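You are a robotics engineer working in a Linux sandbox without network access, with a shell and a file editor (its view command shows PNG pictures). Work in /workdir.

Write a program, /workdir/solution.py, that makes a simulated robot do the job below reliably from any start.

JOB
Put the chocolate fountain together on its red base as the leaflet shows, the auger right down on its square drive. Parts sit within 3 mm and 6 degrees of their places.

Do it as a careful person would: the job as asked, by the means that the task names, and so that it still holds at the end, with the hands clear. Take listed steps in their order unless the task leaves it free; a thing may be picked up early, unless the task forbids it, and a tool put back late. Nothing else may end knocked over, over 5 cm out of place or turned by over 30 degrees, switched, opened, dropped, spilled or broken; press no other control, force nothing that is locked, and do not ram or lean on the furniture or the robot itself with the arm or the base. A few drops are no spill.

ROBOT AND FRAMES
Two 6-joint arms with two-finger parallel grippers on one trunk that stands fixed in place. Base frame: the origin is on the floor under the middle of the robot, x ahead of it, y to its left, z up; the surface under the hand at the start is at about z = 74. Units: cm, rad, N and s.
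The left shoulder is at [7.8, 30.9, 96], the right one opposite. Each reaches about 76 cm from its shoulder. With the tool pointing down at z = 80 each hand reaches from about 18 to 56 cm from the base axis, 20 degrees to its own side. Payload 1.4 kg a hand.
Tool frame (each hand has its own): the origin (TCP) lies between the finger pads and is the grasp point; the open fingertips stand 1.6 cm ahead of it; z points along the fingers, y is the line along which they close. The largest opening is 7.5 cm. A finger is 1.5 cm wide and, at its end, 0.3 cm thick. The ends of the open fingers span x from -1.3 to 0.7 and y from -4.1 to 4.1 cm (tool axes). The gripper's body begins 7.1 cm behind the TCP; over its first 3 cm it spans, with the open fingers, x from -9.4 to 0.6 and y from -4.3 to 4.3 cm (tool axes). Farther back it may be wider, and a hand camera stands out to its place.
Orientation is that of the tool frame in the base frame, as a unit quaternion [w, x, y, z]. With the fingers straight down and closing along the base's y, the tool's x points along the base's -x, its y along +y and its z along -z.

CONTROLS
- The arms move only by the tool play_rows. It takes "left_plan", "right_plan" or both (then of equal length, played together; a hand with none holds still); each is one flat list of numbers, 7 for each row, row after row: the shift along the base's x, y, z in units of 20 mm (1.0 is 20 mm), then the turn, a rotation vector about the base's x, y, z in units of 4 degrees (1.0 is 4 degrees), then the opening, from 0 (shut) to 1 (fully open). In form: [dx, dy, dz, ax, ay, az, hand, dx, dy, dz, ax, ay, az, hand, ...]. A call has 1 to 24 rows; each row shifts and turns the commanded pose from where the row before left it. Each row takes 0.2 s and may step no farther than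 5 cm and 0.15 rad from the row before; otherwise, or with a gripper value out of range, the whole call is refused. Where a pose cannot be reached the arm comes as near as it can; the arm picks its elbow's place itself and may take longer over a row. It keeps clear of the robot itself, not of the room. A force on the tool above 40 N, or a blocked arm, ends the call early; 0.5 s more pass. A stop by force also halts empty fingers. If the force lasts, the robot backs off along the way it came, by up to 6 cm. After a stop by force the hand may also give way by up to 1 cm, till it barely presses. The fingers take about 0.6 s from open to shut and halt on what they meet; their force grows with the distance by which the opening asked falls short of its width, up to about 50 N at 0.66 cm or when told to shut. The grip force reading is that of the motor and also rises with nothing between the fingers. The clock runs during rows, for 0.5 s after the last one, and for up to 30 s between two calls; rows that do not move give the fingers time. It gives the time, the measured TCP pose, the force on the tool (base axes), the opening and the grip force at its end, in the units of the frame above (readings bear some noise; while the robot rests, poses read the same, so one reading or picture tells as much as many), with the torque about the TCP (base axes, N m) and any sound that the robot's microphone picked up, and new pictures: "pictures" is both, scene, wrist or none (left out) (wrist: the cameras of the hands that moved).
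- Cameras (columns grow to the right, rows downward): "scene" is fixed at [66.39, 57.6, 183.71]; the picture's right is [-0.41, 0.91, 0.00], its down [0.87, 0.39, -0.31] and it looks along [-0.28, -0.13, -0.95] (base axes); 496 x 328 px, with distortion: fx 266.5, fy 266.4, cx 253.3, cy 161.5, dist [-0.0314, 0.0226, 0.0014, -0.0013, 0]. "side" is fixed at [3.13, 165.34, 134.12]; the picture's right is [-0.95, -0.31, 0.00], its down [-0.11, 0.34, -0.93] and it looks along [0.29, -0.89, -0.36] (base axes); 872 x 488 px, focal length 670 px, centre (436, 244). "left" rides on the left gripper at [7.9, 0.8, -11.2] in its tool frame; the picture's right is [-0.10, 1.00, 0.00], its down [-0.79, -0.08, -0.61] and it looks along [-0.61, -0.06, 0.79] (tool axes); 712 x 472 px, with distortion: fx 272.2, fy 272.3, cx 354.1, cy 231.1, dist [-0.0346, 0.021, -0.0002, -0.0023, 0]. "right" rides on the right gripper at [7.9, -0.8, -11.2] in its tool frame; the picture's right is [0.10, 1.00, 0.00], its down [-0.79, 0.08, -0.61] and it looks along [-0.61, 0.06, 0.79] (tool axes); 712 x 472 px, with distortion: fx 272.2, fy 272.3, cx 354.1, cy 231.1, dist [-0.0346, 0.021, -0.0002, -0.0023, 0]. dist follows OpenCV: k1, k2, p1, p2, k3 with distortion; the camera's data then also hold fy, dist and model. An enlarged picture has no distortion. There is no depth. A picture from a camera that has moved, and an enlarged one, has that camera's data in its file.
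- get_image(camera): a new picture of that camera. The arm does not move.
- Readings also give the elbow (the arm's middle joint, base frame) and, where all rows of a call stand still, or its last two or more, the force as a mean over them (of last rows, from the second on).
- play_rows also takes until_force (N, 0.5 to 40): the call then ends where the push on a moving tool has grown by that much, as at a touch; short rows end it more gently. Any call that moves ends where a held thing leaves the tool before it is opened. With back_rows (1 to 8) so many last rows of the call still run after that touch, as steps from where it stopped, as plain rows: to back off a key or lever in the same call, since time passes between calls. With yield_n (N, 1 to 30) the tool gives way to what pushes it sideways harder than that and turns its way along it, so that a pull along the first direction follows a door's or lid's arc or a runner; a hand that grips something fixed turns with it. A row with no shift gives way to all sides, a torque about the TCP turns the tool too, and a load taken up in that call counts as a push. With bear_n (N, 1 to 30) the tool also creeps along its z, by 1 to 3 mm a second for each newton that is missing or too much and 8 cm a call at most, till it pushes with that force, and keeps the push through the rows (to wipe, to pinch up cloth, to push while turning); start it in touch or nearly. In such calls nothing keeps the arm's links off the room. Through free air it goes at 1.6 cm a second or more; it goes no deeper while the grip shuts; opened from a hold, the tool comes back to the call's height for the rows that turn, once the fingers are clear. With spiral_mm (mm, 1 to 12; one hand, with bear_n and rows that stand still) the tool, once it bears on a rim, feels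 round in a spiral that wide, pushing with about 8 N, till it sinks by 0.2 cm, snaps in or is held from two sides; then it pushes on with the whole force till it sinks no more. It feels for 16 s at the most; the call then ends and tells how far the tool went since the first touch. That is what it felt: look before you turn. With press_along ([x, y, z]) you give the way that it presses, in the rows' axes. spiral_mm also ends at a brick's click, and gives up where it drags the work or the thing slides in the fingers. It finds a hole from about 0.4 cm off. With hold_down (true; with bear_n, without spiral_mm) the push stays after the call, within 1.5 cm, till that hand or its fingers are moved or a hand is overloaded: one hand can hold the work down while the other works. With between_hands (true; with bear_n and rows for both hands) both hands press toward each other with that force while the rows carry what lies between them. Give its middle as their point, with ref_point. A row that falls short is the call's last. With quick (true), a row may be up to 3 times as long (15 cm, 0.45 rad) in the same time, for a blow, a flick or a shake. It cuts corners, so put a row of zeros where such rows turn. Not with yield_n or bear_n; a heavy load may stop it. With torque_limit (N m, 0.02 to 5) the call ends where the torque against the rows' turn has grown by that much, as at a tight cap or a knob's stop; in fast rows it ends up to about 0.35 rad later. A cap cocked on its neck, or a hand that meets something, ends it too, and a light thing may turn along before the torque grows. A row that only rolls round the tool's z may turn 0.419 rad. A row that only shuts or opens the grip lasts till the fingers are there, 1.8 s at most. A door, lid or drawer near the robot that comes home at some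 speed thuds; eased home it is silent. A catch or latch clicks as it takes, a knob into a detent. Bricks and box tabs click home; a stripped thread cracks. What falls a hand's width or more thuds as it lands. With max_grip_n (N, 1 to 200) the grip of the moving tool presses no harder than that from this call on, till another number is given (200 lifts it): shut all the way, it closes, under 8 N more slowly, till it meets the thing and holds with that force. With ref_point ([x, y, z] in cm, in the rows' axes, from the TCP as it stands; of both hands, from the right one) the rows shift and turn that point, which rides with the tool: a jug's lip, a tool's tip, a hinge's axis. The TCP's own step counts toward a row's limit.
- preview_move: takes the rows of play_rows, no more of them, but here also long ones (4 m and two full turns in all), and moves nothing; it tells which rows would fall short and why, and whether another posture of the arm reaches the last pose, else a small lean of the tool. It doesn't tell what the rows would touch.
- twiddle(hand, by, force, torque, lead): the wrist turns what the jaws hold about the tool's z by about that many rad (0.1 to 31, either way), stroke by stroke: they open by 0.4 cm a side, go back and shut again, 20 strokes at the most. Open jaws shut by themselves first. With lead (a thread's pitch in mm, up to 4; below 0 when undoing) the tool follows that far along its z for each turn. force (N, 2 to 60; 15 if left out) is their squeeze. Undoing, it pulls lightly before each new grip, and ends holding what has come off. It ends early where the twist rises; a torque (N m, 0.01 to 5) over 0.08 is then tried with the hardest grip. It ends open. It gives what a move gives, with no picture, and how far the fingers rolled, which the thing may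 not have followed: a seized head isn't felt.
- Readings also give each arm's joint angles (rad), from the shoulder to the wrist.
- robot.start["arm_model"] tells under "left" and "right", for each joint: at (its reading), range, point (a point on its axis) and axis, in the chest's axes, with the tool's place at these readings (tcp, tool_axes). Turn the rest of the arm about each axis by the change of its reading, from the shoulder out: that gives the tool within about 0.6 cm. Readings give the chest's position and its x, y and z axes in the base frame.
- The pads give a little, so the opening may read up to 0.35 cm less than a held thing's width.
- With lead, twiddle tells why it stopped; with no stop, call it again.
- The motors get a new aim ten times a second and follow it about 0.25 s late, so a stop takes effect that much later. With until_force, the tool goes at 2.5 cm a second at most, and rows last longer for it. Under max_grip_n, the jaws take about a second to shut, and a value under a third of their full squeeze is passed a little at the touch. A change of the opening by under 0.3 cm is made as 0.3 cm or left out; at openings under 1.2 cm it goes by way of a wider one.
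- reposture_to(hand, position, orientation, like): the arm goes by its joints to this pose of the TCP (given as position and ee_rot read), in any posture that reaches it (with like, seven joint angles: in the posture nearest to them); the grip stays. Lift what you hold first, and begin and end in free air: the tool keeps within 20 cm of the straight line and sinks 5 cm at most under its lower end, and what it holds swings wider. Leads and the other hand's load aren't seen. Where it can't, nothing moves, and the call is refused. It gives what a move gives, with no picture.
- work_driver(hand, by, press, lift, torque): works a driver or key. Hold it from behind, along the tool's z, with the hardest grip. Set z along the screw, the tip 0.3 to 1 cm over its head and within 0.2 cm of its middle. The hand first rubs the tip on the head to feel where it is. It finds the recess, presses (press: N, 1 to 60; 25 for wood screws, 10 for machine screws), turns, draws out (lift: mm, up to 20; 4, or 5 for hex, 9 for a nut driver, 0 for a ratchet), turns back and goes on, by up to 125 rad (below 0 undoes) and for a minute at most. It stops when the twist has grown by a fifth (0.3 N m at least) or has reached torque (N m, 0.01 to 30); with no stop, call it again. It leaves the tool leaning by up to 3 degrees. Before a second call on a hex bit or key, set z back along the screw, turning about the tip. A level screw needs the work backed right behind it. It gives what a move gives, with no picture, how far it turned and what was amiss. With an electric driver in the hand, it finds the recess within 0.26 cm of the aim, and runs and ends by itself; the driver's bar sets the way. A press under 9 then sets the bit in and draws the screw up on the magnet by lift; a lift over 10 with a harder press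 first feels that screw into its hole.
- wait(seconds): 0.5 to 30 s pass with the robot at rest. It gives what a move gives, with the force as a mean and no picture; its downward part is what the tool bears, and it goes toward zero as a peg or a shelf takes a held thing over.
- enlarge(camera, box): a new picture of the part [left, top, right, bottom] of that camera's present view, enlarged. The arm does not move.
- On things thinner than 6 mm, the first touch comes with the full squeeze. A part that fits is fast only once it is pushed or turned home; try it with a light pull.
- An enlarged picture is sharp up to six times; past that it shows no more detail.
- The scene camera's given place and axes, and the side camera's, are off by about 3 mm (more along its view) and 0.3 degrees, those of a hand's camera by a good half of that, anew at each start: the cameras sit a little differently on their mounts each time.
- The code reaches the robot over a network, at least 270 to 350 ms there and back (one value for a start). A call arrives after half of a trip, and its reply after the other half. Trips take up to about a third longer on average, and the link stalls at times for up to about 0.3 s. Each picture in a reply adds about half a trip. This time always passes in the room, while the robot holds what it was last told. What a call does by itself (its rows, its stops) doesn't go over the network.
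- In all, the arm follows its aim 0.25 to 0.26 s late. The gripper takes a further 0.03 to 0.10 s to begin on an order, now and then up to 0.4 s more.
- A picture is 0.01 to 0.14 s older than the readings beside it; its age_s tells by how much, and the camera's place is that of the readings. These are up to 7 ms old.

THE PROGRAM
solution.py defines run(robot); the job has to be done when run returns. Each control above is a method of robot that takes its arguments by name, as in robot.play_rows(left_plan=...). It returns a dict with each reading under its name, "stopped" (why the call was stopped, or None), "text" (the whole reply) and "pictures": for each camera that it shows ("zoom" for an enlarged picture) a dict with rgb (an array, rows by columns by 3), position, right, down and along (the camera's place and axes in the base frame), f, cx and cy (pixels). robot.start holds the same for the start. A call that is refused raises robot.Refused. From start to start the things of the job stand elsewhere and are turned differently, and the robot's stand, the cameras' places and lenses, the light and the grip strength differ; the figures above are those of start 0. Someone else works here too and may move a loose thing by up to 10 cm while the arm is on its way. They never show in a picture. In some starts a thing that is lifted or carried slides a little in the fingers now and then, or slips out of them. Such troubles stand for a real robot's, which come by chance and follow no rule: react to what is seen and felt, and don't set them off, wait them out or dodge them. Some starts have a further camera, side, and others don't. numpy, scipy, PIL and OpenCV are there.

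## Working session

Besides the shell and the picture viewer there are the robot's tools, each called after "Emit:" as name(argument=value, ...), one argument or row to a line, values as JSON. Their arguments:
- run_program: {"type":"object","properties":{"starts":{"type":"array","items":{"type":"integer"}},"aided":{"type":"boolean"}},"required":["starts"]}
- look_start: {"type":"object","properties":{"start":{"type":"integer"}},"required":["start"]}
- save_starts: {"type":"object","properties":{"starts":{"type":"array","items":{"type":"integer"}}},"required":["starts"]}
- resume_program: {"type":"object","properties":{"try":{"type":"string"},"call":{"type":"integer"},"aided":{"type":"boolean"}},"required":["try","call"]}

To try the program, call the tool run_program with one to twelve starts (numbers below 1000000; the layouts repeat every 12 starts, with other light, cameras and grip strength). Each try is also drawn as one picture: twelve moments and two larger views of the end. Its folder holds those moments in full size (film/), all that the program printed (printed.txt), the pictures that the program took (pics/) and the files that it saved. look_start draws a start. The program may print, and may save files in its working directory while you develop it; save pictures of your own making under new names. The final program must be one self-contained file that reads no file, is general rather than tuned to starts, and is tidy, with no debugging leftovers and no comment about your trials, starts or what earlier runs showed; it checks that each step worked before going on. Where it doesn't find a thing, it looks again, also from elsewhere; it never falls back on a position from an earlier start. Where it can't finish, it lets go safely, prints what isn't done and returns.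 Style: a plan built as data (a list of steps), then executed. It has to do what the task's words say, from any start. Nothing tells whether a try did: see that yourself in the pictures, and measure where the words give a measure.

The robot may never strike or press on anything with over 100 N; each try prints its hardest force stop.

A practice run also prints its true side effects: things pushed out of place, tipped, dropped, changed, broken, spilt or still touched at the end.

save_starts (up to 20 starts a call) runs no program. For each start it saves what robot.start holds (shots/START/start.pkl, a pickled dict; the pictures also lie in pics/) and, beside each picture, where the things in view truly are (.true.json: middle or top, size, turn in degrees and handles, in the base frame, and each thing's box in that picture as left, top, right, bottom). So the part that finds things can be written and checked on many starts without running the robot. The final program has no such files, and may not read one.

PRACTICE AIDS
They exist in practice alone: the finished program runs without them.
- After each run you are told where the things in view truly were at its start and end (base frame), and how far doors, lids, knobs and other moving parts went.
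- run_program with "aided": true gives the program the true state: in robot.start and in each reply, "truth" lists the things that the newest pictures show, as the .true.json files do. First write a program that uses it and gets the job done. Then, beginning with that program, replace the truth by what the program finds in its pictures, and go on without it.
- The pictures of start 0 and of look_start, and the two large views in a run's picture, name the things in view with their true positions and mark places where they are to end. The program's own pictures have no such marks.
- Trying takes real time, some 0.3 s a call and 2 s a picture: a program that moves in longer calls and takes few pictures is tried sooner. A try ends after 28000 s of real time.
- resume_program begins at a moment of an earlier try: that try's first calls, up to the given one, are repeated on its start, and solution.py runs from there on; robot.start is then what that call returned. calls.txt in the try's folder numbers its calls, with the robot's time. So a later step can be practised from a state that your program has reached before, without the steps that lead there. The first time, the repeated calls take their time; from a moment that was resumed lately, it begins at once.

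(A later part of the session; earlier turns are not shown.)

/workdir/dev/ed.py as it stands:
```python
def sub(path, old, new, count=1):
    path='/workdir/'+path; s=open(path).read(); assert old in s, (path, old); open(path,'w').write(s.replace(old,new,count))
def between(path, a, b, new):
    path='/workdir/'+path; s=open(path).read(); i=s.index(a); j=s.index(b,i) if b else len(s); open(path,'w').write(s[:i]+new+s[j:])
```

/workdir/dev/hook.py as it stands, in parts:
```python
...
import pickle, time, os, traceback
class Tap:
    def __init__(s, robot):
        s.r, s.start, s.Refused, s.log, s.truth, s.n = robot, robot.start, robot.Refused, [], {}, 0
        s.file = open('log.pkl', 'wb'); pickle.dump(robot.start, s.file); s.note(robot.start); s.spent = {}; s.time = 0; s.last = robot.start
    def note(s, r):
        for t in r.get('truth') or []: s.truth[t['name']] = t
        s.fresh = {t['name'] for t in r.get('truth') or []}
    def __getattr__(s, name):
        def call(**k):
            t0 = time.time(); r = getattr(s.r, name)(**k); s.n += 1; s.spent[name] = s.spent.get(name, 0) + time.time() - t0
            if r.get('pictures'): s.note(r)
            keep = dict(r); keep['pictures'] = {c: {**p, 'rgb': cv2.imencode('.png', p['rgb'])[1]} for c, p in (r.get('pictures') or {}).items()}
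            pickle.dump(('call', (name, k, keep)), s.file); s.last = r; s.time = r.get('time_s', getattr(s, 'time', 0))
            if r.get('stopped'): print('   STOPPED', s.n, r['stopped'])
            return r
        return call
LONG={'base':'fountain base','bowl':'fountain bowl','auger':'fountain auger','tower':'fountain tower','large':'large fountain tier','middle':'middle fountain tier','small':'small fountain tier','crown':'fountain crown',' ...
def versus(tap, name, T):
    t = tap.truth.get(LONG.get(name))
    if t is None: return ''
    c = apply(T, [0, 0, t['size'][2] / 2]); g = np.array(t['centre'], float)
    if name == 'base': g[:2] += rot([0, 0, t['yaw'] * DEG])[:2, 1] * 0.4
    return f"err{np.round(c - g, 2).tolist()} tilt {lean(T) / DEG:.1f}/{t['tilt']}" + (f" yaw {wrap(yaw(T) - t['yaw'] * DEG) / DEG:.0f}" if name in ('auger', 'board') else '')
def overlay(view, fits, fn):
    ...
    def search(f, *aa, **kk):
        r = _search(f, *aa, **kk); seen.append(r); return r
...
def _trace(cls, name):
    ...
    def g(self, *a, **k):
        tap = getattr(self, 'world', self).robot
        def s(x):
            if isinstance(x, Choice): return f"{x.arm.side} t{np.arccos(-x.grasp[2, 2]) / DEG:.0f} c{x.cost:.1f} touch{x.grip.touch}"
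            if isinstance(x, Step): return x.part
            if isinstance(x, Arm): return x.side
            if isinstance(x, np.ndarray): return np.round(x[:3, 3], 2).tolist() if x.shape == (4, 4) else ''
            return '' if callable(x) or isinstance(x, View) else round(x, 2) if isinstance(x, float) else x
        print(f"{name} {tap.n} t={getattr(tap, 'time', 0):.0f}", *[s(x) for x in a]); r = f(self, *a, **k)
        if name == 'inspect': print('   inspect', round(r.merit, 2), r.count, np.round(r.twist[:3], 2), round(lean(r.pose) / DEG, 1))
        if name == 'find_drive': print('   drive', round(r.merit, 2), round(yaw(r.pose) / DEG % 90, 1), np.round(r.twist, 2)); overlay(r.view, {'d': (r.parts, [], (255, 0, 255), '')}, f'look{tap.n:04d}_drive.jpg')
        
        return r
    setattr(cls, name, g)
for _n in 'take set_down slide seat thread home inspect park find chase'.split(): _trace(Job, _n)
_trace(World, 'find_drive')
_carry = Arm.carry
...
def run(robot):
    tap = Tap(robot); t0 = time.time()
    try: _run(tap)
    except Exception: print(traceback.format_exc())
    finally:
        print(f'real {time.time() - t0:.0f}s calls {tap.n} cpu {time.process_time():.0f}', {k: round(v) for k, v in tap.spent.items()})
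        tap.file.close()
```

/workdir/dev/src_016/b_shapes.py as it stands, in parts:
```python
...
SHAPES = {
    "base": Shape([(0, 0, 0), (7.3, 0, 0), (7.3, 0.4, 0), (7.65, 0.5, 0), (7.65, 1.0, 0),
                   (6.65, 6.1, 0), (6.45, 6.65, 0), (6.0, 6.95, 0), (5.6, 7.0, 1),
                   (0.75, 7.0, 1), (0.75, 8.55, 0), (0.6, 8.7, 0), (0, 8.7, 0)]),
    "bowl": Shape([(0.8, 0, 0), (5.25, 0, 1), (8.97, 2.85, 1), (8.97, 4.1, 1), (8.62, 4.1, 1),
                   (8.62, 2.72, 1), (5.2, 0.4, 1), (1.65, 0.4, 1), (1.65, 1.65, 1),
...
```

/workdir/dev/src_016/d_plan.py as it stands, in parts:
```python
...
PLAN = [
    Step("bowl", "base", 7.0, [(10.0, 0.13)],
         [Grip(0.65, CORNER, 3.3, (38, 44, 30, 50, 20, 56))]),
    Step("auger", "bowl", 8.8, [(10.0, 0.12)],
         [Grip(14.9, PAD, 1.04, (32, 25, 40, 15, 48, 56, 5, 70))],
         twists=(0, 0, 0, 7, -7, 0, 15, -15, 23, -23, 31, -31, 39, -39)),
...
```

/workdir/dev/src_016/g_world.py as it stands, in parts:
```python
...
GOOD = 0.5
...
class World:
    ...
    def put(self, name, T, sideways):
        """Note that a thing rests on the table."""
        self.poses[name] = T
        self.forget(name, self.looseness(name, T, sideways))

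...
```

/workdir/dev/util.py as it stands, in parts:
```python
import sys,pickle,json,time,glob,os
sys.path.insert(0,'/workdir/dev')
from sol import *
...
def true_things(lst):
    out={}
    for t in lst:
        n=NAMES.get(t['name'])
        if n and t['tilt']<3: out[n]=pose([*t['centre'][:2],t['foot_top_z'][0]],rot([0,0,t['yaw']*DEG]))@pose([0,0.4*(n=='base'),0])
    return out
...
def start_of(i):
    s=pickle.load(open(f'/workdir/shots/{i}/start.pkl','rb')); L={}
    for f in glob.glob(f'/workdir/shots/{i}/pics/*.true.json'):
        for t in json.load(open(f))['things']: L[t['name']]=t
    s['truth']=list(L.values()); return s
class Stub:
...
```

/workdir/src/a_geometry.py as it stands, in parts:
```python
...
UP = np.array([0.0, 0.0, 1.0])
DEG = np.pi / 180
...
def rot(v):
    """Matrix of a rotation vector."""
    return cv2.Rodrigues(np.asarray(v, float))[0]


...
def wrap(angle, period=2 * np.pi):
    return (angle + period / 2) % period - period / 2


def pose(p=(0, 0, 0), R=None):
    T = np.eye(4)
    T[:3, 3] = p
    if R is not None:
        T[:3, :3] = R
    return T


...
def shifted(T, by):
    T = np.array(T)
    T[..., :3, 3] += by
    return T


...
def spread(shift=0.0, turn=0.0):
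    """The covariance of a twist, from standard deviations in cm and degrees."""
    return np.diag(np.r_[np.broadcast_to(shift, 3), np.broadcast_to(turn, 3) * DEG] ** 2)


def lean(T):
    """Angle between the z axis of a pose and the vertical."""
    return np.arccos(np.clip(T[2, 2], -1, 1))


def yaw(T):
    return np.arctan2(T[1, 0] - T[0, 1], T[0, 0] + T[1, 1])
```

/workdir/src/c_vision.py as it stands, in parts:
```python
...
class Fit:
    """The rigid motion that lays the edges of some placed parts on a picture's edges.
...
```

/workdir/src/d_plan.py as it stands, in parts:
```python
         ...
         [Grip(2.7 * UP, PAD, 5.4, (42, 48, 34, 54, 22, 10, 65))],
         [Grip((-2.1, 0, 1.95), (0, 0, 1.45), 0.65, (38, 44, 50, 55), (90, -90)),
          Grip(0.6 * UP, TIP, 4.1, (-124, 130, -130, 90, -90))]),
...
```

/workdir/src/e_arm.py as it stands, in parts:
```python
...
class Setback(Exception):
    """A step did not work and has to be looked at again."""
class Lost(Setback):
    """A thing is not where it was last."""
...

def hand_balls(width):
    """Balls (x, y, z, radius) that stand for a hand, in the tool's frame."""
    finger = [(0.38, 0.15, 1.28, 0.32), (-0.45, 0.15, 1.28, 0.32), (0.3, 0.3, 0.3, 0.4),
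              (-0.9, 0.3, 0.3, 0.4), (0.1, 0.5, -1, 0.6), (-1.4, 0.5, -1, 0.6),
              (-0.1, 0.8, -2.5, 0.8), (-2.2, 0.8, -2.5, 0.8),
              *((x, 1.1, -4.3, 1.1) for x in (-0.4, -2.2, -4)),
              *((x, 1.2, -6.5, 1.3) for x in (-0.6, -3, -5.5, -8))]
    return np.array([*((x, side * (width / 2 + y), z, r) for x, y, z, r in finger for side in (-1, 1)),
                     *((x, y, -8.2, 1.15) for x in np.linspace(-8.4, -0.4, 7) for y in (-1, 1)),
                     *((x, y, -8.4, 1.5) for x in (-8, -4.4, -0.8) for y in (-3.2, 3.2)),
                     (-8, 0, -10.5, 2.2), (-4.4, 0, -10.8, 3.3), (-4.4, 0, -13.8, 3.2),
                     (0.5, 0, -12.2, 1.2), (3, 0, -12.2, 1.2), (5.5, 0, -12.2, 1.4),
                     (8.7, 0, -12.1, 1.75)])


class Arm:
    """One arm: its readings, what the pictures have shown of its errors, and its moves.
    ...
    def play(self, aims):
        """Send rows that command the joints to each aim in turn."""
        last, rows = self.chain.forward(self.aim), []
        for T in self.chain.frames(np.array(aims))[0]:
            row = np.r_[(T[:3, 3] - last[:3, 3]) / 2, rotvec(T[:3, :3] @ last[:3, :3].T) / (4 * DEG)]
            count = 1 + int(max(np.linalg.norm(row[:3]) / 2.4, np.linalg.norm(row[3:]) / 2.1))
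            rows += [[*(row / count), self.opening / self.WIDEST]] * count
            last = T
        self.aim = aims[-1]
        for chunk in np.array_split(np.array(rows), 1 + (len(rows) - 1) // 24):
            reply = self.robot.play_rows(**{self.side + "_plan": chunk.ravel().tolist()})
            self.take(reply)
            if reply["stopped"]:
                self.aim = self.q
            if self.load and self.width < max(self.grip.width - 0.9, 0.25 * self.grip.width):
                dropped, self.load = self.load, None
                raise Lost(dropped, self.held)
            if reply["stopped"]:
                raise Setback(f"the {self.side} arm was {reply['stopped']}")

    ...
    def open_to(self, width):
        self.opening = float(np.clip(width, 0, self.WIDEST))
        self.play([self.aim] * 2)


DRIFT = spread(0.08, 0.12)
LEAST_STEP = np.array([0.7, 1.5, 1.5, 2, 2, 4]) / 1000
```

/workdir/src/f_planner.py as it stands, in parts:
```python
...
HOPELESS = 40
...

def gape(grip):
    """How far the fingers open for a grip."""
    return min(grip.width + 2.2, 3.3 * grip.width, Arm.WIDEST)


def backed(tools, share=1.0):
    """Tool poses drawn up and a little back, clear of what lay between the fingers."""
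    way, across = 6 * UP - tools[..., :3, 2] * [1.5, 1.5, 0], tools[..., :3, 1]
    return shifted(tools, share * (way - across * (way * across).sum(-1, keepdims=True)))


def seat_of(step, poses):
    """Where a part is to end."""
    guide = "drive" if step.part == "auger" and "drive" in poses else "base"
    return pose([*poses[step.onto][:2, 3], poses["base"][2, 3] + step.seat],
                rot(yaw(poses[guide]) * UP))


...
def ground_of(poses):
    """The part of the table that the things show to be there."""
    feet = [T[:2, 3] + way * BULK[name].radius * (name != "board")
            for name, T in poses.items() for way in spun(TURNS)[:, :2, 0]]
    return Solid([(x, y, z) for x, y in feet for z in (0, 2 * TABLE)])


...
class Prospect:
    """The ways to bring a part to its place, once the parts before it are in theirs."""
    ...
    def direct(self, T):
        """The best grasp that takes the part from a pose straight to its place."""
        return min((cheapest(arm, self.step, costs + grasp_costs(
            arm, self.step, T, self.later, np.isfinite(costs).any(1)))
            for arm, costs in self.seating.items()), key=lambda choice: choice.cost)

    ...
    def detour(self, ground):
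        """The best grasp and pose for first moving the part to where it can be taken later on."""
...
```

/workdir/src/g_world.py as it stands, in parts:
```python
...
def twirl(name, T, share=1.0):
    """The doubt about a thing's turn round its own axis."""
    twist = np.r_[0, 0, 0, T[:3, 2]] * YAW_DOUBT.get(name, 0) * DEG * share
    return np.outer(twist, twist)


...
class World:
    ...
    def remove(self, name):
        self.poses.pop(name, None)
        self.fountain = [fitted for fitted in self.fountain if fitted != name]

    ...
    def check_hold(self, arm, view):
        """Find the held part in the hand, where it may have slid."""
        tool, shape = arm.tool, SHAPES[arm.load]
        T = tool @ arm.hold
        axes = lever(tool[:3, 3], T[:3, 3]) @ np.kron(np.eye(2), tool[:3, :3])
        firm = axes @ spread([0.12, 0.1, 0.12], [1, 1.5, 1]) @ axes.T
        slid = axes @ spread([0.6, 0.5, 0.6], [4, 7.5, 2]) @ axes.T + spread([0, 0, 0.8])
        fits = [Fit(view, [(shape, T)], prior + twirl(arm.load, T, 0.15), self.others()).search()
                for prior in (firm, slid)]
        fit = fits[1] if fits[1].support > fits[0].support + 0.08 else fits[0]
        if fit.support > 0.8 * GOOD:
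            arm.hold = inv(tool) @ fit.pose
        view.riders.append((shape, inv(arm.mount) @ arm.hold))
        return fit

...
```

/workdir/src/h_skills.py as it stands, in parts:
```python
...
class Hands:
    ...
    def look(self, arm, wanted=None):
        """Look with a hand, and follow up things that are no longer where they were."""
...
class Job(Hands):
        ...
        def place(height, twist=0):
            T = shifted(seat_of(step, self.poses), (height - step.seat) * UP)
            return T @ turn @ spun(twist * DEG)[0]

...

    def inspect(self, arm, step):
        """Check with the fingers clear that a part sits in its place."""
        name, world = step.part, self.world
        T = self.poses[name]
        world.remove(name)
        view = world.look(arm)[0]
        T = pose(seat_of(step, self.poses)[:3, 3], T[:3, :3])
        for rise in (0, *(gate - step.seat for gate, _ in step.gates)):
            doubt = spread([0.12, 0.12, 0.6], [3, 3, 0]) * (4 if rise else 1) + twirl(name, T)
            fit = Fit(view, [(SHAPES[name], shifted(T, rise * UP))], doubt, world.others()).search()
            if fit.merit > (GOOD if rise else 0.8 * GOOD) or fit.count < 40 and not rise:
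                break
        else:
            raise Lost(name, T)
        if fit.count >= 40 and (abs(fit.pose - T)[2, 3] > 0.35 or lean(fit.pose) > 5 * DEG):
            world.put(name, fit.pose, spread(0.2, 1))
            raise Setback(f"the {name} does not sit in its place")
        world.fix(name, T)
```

```bash
cd /workdir && PYTHONPATH=dev python3 - <<'EOF'
from ed import *
P='src/h_skills.py'
between(P,'    def inspect',None,'''    def inspect(self, arm, step):
        """Check with the fingers clear that a part sits in its place."""
        name, view = step.part, self.look(arm)
        T, others = self.poses[name], self.world.others(name)
        for rise in (0, *(gate - step.seat for gate, _ in step.gates)):
            doubt = spread([0.12, 0.12, 0.6], [3, 3, 0]) * (4 if rise else 1) + twirl(name, T)
            fit = Fit(view, [(SHAPES[name], shifted(T, rise * UP))], doubt, others).search()
            if fit.count < 40 and not rise:
                return
            if fit.merit > (GOOD if rise else 0.8 * GOOD):
                break
        else:
            self.world.remove(name)
            raise Lost(name, T)
        if abs(fit.pose - T)[2, 3] > 0.35 or lean(fit.pose) > 5 * DEG:
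            self.world.remove(name)
            self.world.put(name, fit.pose, spread(0.2, 1))
            raise Setback(f"the {name} does not sit in its place")
''')
P='src/e_arm.py'
sub(P,'''            if self.load and self.width < max(self.grip.width - 0.9, 0.25 * self.grip.width):
                dropped, self.load = self.load, None
                raise Lost(dropped, self.held)
''','''            if self.load and ("left the tool" in str(reply["stopped"])
                              or self.width < max(self.grip.width - 0.9, 0.25 * self.grip.width)):
                dropped, self.load = self.load, None
                self.open_for(self.grip)
                raise Lost(dropped, self.held)
''')
sub(P,'''        self.play([self.aim] * 2)
''','''        self.play([self.aim] * 2)

    def open_for(self, grip):
        self.open_to(gape(grip))
''')
sub(P,'''def hand_balls''','''def gape(grip):
    """How far the fingers open for a grip."""
    return min(grip.width + 2.2, 3.3 * grip.width, Arm.WIDEST)


def hand_balls''')
sub(P,'''    def open_for(self, grip):
        self.open_to(gape(grip))
''','')
sub(P,'''        self.play([self.aim] * 2)

''','''        self.play([self.aim] * 2)
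''')
sub(P,'self.open_for(self.grip)','self.open_to(gape(self.grip))')
sub(P,'float(np.clip(width, 0, self.WIDEST))','float(width)')
between('src/f_planner.py','def gape','def backed','')

P='dev/hook.py'
sub(P,"class Tap:","""import builtins
_TRACE = []
def tprint(*a):
    if not _TRACE: _TRACE.append(open('trace.txt', 'w'))
    builtins.print(*a, file=_TRACE[0], flush=True)
def print(*a):
    builtins.print(*a); tprint('###', *a)
class Tap:""")
s=open('/workdir/'+P).read(); i=s.index('class Tap:')
body=s[i:].replace('print(','tprint(')
body=body.replace("tprint(traceback","print(traceback").replace("tprint(f'real","print(f'real").replace("tprint('   STOPPED', s.n, r['stopped'])","print('   STOPPED', s.n, r['stopped'][:70])")
body=body.replace("'take set_down slide seat thread home inspect park find chase'","'take set_down lower put_away seat thread home inspect park chase read_twirl'")
a=body.index("        if name == 'inspect'"); b=body.index("        return r\n    setattr")
body=body[:a]+"""        if name == 'read_turn': tprint('   turn', a[2], round(r.merit, 2), round(yaw(r.pose) / DEG % 90, 1), np.round(r.twist, 2), versus(tap, a[2], r.pose)); overlay(r.view, {'d': (r.parts, [], (255, 0, 255), '')}, f'look{tap.n:04d}_turn.jpg')
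"""+body[b:]
body=body.replace("_trace(World, 'find_drive')","_trace(World, 'read_turn')")
body=body.replace("f\"{x.arm.side} t{np.arccos(-x.grasp[2, 2]) / DEG:.0f} c{x.cost:.1f} touch{x.grip.touch}\"","f\"{x.arm.side} t{np.arccos(-x.grasp[2, 2]) / DEG:.0f} c{x.cost:.1f} w{x.grip.width}\"")
body=body.replace("if t is None: return ''","if t is None or name == 'drive': return ''")
open('/workdir/'+P,'w').write(s[:i]+body)
EOF
cat > dev/plantest.py <<'EOF'
from util import *
import sys
def layout(i):
    s=start_of(i); P=true_things(s['truth'])
    if 'tower' not in P: P['tower']=pose([33.1,-24.3,76.2],rot([0,0,-93*DEG])@rot([0,94*DEG,0])@rot([0,0,0]))@pose([0,0,-7.7])
    return s,P
def desc(c,T):
    if c.arm is None: return 'NONE'
    G=T@c.grasp; b=np.arctan2(*(G[:2,3]-c.arm.chain.hub[:2])[::-1])
    return f"{c.arm.side[0]} t{np.arccos(-c.grasp[2,2])/DEG:.0f} w{c.grip.width} h{wrap(np.arctan2(-G[0,1],G[1,1])-b)/DEG:.0f} c{c.cost:.1f}"
def simulate(s,P,first=0,last=7,ground=None):
    arms=[Arm(Stub(s),x) for x in('left','right')]; ground=ground or ground_of(P); out=[]; ok=True
    for k,step in list(enumerate(PLAN))[first:last]:
        for st in PLAN[k:last]:
            pr=Prospect(arms,st,P); c=pr.direct(P[st.part])
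            if c.cost>pr.least+4:
                c2,spot=pr.detour(ground)
                if c2.cost<min(c.cost,HOPELESS):
                    out.append(f"[stage {st.part} (was {c.cost:.1f}) {desc(c2,P[st.part])} -> {spot[:2,3].round()} lean {lean(spot)/DEG:.0f}]"); P[st.part]=spot
        c=Prospect(arms,step,P).direct(P[step.part]); ok&=c.cost<np.inf
        out.append(f"{step.part}: {desc(c,P[step.part])}")
        P[step.part]=seat_of(step,P)
    return ok,out
if __name__=='__main__':
  for i in map(int,sys.argv[1:]):
    t0=time.time(); s,P=layout(i); ok,out=simulate(s,P)
    print(i,f'{time.time()-t0:.0f}s',' | '.join(out),flush=True)
EOF
python3 build.py dev/hook.py && cd dev && (OMP_NUM_THREADS=1 python3 plantest.py 0 1 2 3 4 5 > /tmp/p1 2>&1 & OMP_NUM_THREADS=1 python3 plantest.py 6 7 8 9 10 11 > /tmp/p2 2>&1; wait; cat /tmp/p1 /tmp/p2)
```

```text
0 1s [stage crown (was inf) l t38 w0.65 h-101 c7.9 -> [53. 39.] lean 0] | bowl: l t38 w3.3 h-2 c1.5 | auger: l t32 w1.04 h21 c0.5 | tower: l t45 w3.8 h45 c1.1 | large: l t54 w5.1 h54 c1.7 | middle: l t45 w4.6 h-2 c0.8 | small: l t45 w4.1 h19 c0.8 | crown: l t42 w5.4 h-1 c0.3
1 1s bowl: l t38 w3.3 h-0 c1.5 | auger: l t32 w1.04 h-3 c0.4 | tower: l t45 w3.8 h33 c1.9 | large: l t54 w5.1 h-22 c1.1 | middle: l t45 w4.6 h12 c0.8 | small: l t45 w4.1 h-26 c0.9 | crown: l t48 w5.4 h85 c2.9
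2 2s [stage crown (was inf) l t44 w0.65 h-102 c9.5 -> [50. -6.] lean 0] | bowl: l t38 w3.3 h2 c1.6 | auger: l t32 w1.04 h0 c0.5 | tower: l t45 w3.8 h5 c0.7 | large: r t54 w5.1 h-19 c0.9 | middle: l t45 w4.6 h5 c0.9 | small: r t52 w4.1 h6 c1.2 | crown: r t48 w5.4 h11 c0.8
3 2s [stage crown (was inf) l t44 w0.65 h88 c9.4 -> [53. 24.] lean 0] | bowl: l t38 w3.3 h1 c1.7 | auger: l t32 w1.04 h3 c0.9 | tower: l t51 w3.8 h0 c1.0 | large: r t54 w5.1 h-3 c1.0 | middle: r t52 w4.6 h-40 c1.8 | small: r t52 w4.1 h0 c1.2 | crown: l t42 w5.4 h-3 c0.4
4 1s bowl: l t38 w3.3 h-3 c1.5 | auger: l t32 w1.04 h-51 c0.8 | tower: l t45 w3.8 h-39 c1.1 | large: l t54 w5.1 h74 c2.1 | middle: l t45 w4.6 h1 c0.8 | small: l t45 w4.1 h-43 c1.2 | crown: l t48 w5.4 h-3 c0.9
5 1s bowl: l t38 w3.3 h-0 c1.6 | auger: l t32 w1.04 h-0 c0.8 | tower: l t51 w3.8 h0 c1.0 | large: l t54 w5.1 h4 c0.9 | middle: l t45 w4.6 h4 c0.9 | small: l t56 w4.1 h-20 c2.0 | crown: r t48 w5.4 h57 c3.2
6 2s [stage crown (was inf) l t50 w0.65 h-90 c11.4 -> [56. -6.] lean 0] | bowl: l t38 w3.3 h3 c1.7 | auger: l t32 w1.04 h2 c0.6 | tower: l t45 w3.8 h2 c0.8 | large: r t54 w5.1 h-9 c1.1 | middle: l t45 w4.6 h4 c0.9 | small: r t52 w4.1 h4 c1.6 | crown: l t42 w5.4 h36 c1.0
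7 2s bowl: l t38 w3.3 h-0 c1.6 | [stage crown (was inf) l t50 w0.65 h-96 c9.9 -> [62. 33.] lean 0] | auger: l t32 w1.04 h-1 c0.7 | tower: l t45 w3.8 h-3 c0.8 | large: l t54 w5.1 h2 c0.8 | middle: l t52 w4.6 h-4 c1.2 | small: r t56 w4.1 h-4 c1.9 | crown: l t42 w5.4 h-3 c0.4
8 2s [stage crown (was inf) l t55 w0.65 h-80 c13.8 -> [53. 24.] lean 0] | bowl: l t38 w3.3 h5 c1.6 | auger: l t32 w1.04 h-4 c0.5 | tower: r t57 w3.8 h-99 c2.1 | large: r t54 w5.1 h4 c0.8 | middle: l t45 w4.6 h-13 c0.8 | small: r t60 w4.1 h-4 c2.1 | crown: l t42 w5.4 h-33 c0.6
9 1s [stage crown (was inf) l t38 w0.65 h-106 c8.2 -> [47. 66.] lean 0] | bowl: l t38 w3.3 h-3 c1.6 | auger: l t32 w1.04 h-5 c0.4 | tower: l t45 w3.8 h-37 c1.1 | large: l t54 w5.1 h36 c1.1 | middle: l t45 w4.6 h-3 c0.8 | small: l t45 w4.1 h36 c1.2 | crown: l t42 w5.4 h-11 c0.4
10 2s [stage crown (was inf) l t38 w0.65 h105 c8.1 -> [50. 24.] lean 0] | bowl: l t38 w3.3 h-2 c1.6 | auger: l t32 w1.04 h1 c0.8 | tower: l t51 w3.8 h-2 c1.0 | large: r t54 w5.1 h-4 c0.9 | middle: l t52 w4.6 h0 c1.3 | small: r t52 w4.1 h20 c1.4 | crown: l t42 w5.4 h-2 c0.4
11 2s [stage crown (was inf) r t44 w0.65 h-111 c9.8 -> [41. -6.] lean 0] | bowl: l t44 w3.3 h-1 c1.9 | auger: l t40 w1.04 h1 c1.0 | tower: l t51 w3.8 h-1 c1.1 | large: r t54 w5.1 h-5 c1.0 | middle: l t52 w4.6 h3 c1.2 | small: r t52 w4.1 h4 c1.4 | crown: l t42 w5.4 h-4 c0.4
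```

```bash
cd /workdir && PYTHONPATH=dev python3 - <<'EOF'
from ed import *
sub('src/g_world.py','''        slid = axes @ spread([0.6, 0.5, 0.6], [4, 7.5, 2]) @ axes.T + spread([0, 0, 0.8])
''','''        rocking = 12 if arm.grip.width < 1 else 3
        slid = axes @ spread([0.6, 0.5, 0.6], [rocking, 7.5, 2]) @ axes.T + spread([0, 0, 0.8])
''')
sub('src/d_plan.py','(38, 44, 50, 55), (90, -90)','(38, 44, 50, 55, 60), (90, -90)')
EOF
python3 build.py dev/hook.py && python3 -m pyflakes solution.py 2>/dev/null | head
```

```text
(no output)
```

Emit:
run_program(
  starts=[8,2],
  aided=true,
)

```text
start 8: the program ran to its end; ended at 641 s after 343 calls; force stops 0; side effects: none; picture: runs/017_start8/film.png
truly, at the start (base frame, cm): fountain base middle [46.9, 8.8, 79.1], turned -134.0 degrees; fountain bowl middle [65.7, 29.3, 76.1], turned 164.0 degrees; fountain auger middle [27.2, -6.2, 83.2], turned -164.0 degrees; fountain tower middle [33.1, -24.3, 76.2], turned 177.0 degrees; large fountain tier middle [54.5, -17.1, 75.6], turned 119.0 degrees; middle fountain tier middle [24.2, -22.1, 75.6], turned 136.0 degrees; small fountain tier middle [68.8, 2.8, 75.6], turned -6.0 degrees; fountain crown middle [79.8, 19.3, 75.3], turned -39.0 degrees; peg board middle [32.0, -4.9, 75.1], turned -164.0 degrees
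truly, at the end (base frame, cm): fountain base middle [46.9, 8.8, 79.1], turned -134.0 degrees; fountain bowl middle [47.2, 8.6, 83.1], turned 134.0 degrees; fountain auger middle [47.2, 8.6, 91.0], turned -135.0 degrees; fountain tower middle [47.2, 8.6, 89.1], turned 28.0 degrees; large fountain tier middle [47.3, 8.7, 86.9], turned 154.0 degrees; middle fountain tier middle [47.2, 8.6, 90.1], turned -159.0 degrees; small fountain tier middle [47.3, 8.7, 93.1], turned 6.0 degrees; fountain crown middle [47.3, 8.6, 97.1], turned -12.0 degrees; star die middle [-18.0, -66.8, 77.1], turned -135.0 degrees; leaflet middle [-1.5, -93.2, 87.3], turned -135.0 degrees; parts block middle [-21.6, -70.4, 75.5], turned -135.0 degrees
bowl: the crown is out of reach for that grasp
real 1069s calls 343 cpu 65 {'play_rows': 807, 'get_image': 149, 'enlarge': 44}

start 2: the program ran to its end; ended at 648 s after 369 calls; force stops 0; side effects: none; picture: runs/017_start2/film.png
truly, at the start (base frame, cm): fountain base middle [48.0, 9.7, 79.1], turned -132.0 degrees; fountain bowl middle [64.5, 26.2, 76.1], turned 38.0 degrees; fountain auger middle [22.9, -8.3, 83.2], turned -146.0 degrees; fountain tower middle [29.9, -6.7, 82.7], turned -142.0 degrees; large fountain tier middle [55.5, -18.7, 75.6], turned 54.0 degrees; middle fountain tier middle [36.3, -24.3, 75.6], turned -126.0 degrees; small fountain tier middle [64.1, -6.4, 75.6], turned -42.0 degrees; fountain crown middle [76.1, 10.3, 75.3], turned 43.0 degrees; peg board middle [27.0, -5.4, 75.1], turned -146.0 degrees
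truly, at the end (base frame, cm): fountain base middle [48.0, 9.7, 79.1], turned -132.0 degrees; fountain bowl middle [48.4, 9.5, 83.1], turned 14.0 degrees; fountain auger middle [48.4, 9.5, 91.0], turned -132.0 degrees; fountain tower middle [48.4, 9.5, 89.1], turned -108.0 degrees; large fountain tier middle [48.4, 9.5, 86.9], turned 108.0 degrees; middle fountain tier middle [48.4, 9.4, 90.1], turned -96.0 degrees; small fountain tier middle [48.4, 9.5, 93.1], turned -42.0 degrees; fountain crown middle [48.4, 9.5, 97.1], turned 58.0 degrees; leaflet middle [-1.5, -93.2, 87.3], turned -135.0 degrees; barrel seal middle [-21.6, -54.8, 74.2], turned -135.0 degrees; parts block middle [-21.6, -70.4, 75.5], turned -135.0 degrees
real 1114s calls 369 cpu 65 {'play_rows': 864, 'get_image': 155, 'enlarge': 27}
```

```bash
cd /workdir; grep -v "carry\|      held" runs/017_start8/trace.txt | cut -c1-200 | head -60; grep -n "turn\|^thread\|^home" runs/017_start*/trace.txt | cut -c1-170 | grep -v "thread\|home"
```

```text
park 0 t=0 left 95
park 2 t=9 right 95
  hunt 6 base True 1.6s [([47.0, 9.0], np.float64(0.73))] err[-0.25, 0.46, -0.02] tilt 0.1/0
  hunt 9 bowl True 3.9s [([65.0, 30.0], np.float64(0.56)), ([30.0, -23.0], np.float64(0.2)), ([24.0, -21.0], np.float64(0.24))] err[-0.35, 0.22, -0.06] tilt 0.1/0
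  hunt 12 large True 3.4s [([54.0, -17.0], np.float64(0.67)), ([85.0, -5.0], np.float64(0.29)), ([33.0, -22.0], np.float64(0.2))] err[-0.39, 0.59, -0.01] tilt 0.1/0
  hunt 15 middle True 3.3s [([24.0, -21.0], np.float64(0.7)), ([69.0, 3.0], np.float64(0.24)), ([36.0, -3.0], np.float64(0.23))] err[-0.22, 0.74, -0.01] tilt 0.1/0
  hunt 16 small True 1.6s [([68.0, 3.0], np.float64(0.75))] err[-0.45, 0.41, -0.01] tilt 0.0/0
  hunt 17 board True 1.9s [([32.0, -4.0], np.float64(0.89))] err[-0.21, 0.64, 0.04] tilt 0.1/0 yaw 179
  hunt 23 auger True 15.5s [([27.0, -6.0], np.float64(0.65)), ([27.0, -6.0], np.float64(0.6)), ([31.0, -16.0], np.float64(0.28)), ([26.0, -9.0], np.float64(0.4)), ([26.0, -9.0], np.float64(0.39)), ([2
  hunt 29 tower True 21.7s [([76.0, 20.0], np.float64(0.3)), ([20.0, 6.0], np.float64(0.36)), ([32.0, -18.0], np.float64(0.21)), ([42.0, -2.0], np.float64(0.3)), ([31.0, -16.0], np.float64(0.71)), ([3
  hunt 30 crown True 2.1s [([79.0, 20.0], np.float64(0.75))] err[-0.53, 0.26, 0.04] tilt 0.1/0
take 30 t=18 crown left t55 c13.2 w0.65
  look 33 l w7.5 [62.3, 26.1, 92.5] corr [-0.87, 0.65, 1.12] 3.64deg bowl:0.87/319 small:0.81/158 crown:0.67/128 large:0.85/29
  look 35 l w7.5 [62.9, 16.4, 91.2] corr [-0.14, -0.31, -0.33] 0.62deg bowl:0.80/444 small:0.77/169 crown:0.67/134
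  look 39 l w2.12 [72.4, 19.6, 80.0] corr [-0.41, 0.06, 0.09] 0.13deg bowl:0.78/488 crown:0.77/221
### bowl: the crown is out of reach for that grasp
take 41 t=75 bowl left t38 c1.7 w3.3
  look 45 l w5.53 [63.1, 29.5, 80.4] corr [-0.31, -0.3, -0.62] 0.75deg bowl:0.74/507 small:0.77/110 crown:0.00/0
  look 47 l w5.53 [65.1, 29.6, 79.1] corr [0.2, 0.05, 0.36] 0.43deg bowl:0.45/578 small:0.74/70
  look 52 l w5.53 [65.2, 29.9, 76.4] corr [0.09, 0.08, 0.24] 0.21deg bowl:0.44/538 small:0.77/50
  look 55 l w3.13 [64.2, 29.9, 77.1] corr [-0.03, -0.03, -0.06] 0.05deg bowl:0.68/523 small:0.76/73
seat 55 t=99 left bowl
  look 57 l w3.13 [38.4, 13.7, 90.3] corr [0.43, -0.23, 0.29] 0.31deg bowl:0.71/523 board:0.95/134 tower:0.66/81 auger:0.65/31
thread 58 t=109 left bowl  10.0 0.13
  look 59 l w3.13 [46.2, 9.3, 87.1] corr [-0.15, 0.06, -0.17] 0.18deg bowl:0.69/524 base:0.87/125 board:0.96/91
  look 64 l w3.13 [46.5, 9.0, 85.7] corr [0.06, -0.07, 0.13] 0.16deg bowl:0.69/524 base:0.90/122 board:0.94/94
home 64 t=116 left bowl 
  look 68 l w3.13 [46.6, 8.9, 83.5] corr [0.01, 0.0, 0.06] 0.08deg bowl:0.71/521 board:0.89/110 base:0.83/72
inspect 71 t=129 left bowl
  look 72 l w5.53 [46.4, 9.1, 90.3] corr [-0.07, 0.01, -0.14] 0.09deg bowl:0.76/478 large:0.77/94 crown:0.68/95
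take 72 t=129 crown left t60 c11.6 w0.65
  look 76 l w2.12 [73.5, 22.2, 79.5] corr [0.05, 0.02, -0.02] 0.07deg crown:0.74/225
  look 78 l w2.12 [75.6, 21.2, 78.0] corr [-0.05, 0.05, -0.03] 0.08deg crown:0.79/227
  look 81 l w2.12 [76.3, 20.8, 76.8] corr [-0.13, -0.03, 0.15] 0.10deg crown:0.77/234
  look 86 l w2.12 [76.3, 21.0, 76.3] corr [-0.04, 0.06, 0.04] 0.02deg crown:0.77/215
  look 93 l w0.49 [76.5, 20.8, 78.2] corr [0.06, -0.01, -0.04] 0.01deg crown:0.83/218
set_down 93 t=160 left [62.0, 33.0, 74.0]
  look 95 l w0.48 [59.5, 31.5, 80.2] corr [0.03, 0.03, -0.08] 0.02deg crown:0.81/218
lower 95 t=164 left [62.0, 33.0, 74.0]
  look 101 l w2.18 [57.9, 30.2, 83.0] corr [0.07, -0.02, 0.09] 0.11deg crown:0.76/219
  look 103 l w2.18 [44.7, 9.1, 91.7] corr [0.07, -0.04, -0.02] 0.20deg bowl:0.77/439 large:0.76/154 board:0.99/71 crown:0.72/55
read_turn 103 t=179 left  drive [46.87, 9.0, 82.69]  
   turn drive 0.74 46.0 [-0.03  0.05  0.1  -0.    0.   -0.07] 
read_twirl 104 t=179 left auger
  look 106 l w2.18 [21.5, 1.4, 92.7] corr [-0.07, 0.17, -0.11] 0.64deg bowl:0.67/261 auger:0.70/231 middle:0.72/185 large:0.80/162 board:0.98/117 tower:0.63/79 base:0.81/29
read_turn 106 t=185 left  auger [26.81, -5.65, 75.01]  
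   turn auger 0.7 16.3 [ 0.01 -0.02 -0.    0.   -0.    0.01] err[-0.37, 0.52, 0.01] tilt 0.1/0 yaw 0
take 107 t=185 auger left t32 c0.6 w1.04
  look 110 l w3.28 [26.2, -4.8, 96.1] corr [-0.12, -0.03, -0.06] 0.20deg bowl:0.75/246 middle:0.82/204 large:0.78/182 auger:0.79/159 board:0.91/130 tower:0.62/110
  look 112 l w3.28 [26.6, -5.2, 92.4] corr [0.13, -0.01, 0.12] 0.18deg auger:0.69/245 bowl:0.77/214 middle:0.83/216 large:0.78/194 board:0.94/116 tower:0.65/110
  look 114 l w3.28 [26.7, -5.3, 90.2] corr [0.03, 0.03, -0.02] 0.01deg auger:0.66/297 bowl:0.72/223 middle:0.80/221 large:0.78/192 board:0.95/168 tower:0.61/97 base:0.75/27
  look 117 l w0.87 [26.5, -5.3, 92.8] corr [-0.07, -0.01, -0.17] 0.22deg auger:0.67/259 bowl:0.81/224 middle:0.82/215 large:0.79/194 tower:0.59/121 board:0.93/168
seat 117 t=205 left auger
  look 119 l w0.87 [37.5, 13.5, 102.8] corr [0.06, -0.05, 0.14] 0.19deg auger:0.61/261 bowl:0.68/525 crown:0.68/95 tower:0.58/89 board:0.97/72
thread 120 t=214 left auger  10.0 0.12
  look 122 l w0.87 [46.5, 9.2, 100.7] corr [0.0, 0.02, -0.01] 0.14deg auger:0.60/261 bowl:0.77/357 large:0.82/198 small:0.64/90
  look 127 l w0.87 [46.5, 9.1, 98.7] corr [0.01, -0.0, 0.06] 0.05deg auger:0.61/260 bowl:0.74/439 large:0.81/201 small:0.68/87 crown:0.78/26
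home 127 t=222 left auger 
  look 130 l w0.87 [46.5, 9.1, 98.0] corr [0.01, -0.01, -0.0] 0.03deg auger:0.58/261 bowl:0.75/466 large:0.82/199 small:0.64/89 crown:0.81/28
inspect 133 t=232 left auger
runs/017_start2/trace.txt:70:read_turn 90 t=152 left  drive [48.53, 9.24, 82.71]  
runs/017_start2/trace.txt:71:   turn drive 0.78 48.1 [-0.12  0.07  0.09 -0.    0.   -0.03] 
runs/017_start2/trace.txt:74:read_turn 93 t=158 left  auger [23.13, -8.53, 75.0]  
runs/017_start2/trace.txt:75:   turn auger 0.64 34.3 [ 0.02 -0.01 -0.01  0.    0.    0.04] err[0.27, -0.25, -0.01] tilt 0.2/0 yaw 0
runs/017_start8/trace.txt:60:read_turn 103 t=179 left  drive [46.87, 9.0, 82.69]  
runs/017_start8/trace.txt:61:   turn drive 0.74 46.0 [-0.03  0.05  0.1  -0.    0.   -0.07] 
runs/017_start8/trace.txt:64:read_turn 106 t=185 left  auger [26.81, -5.65, 75.01]  
runs/017_start8/trace.txt:65:   turn auger 0.7 16.3 [ 0.01 -0.02 -0.    0.   -0.    0.01] err[-0.37, 0.52, 0.01] tilt 0.1/0 yaw 0
```

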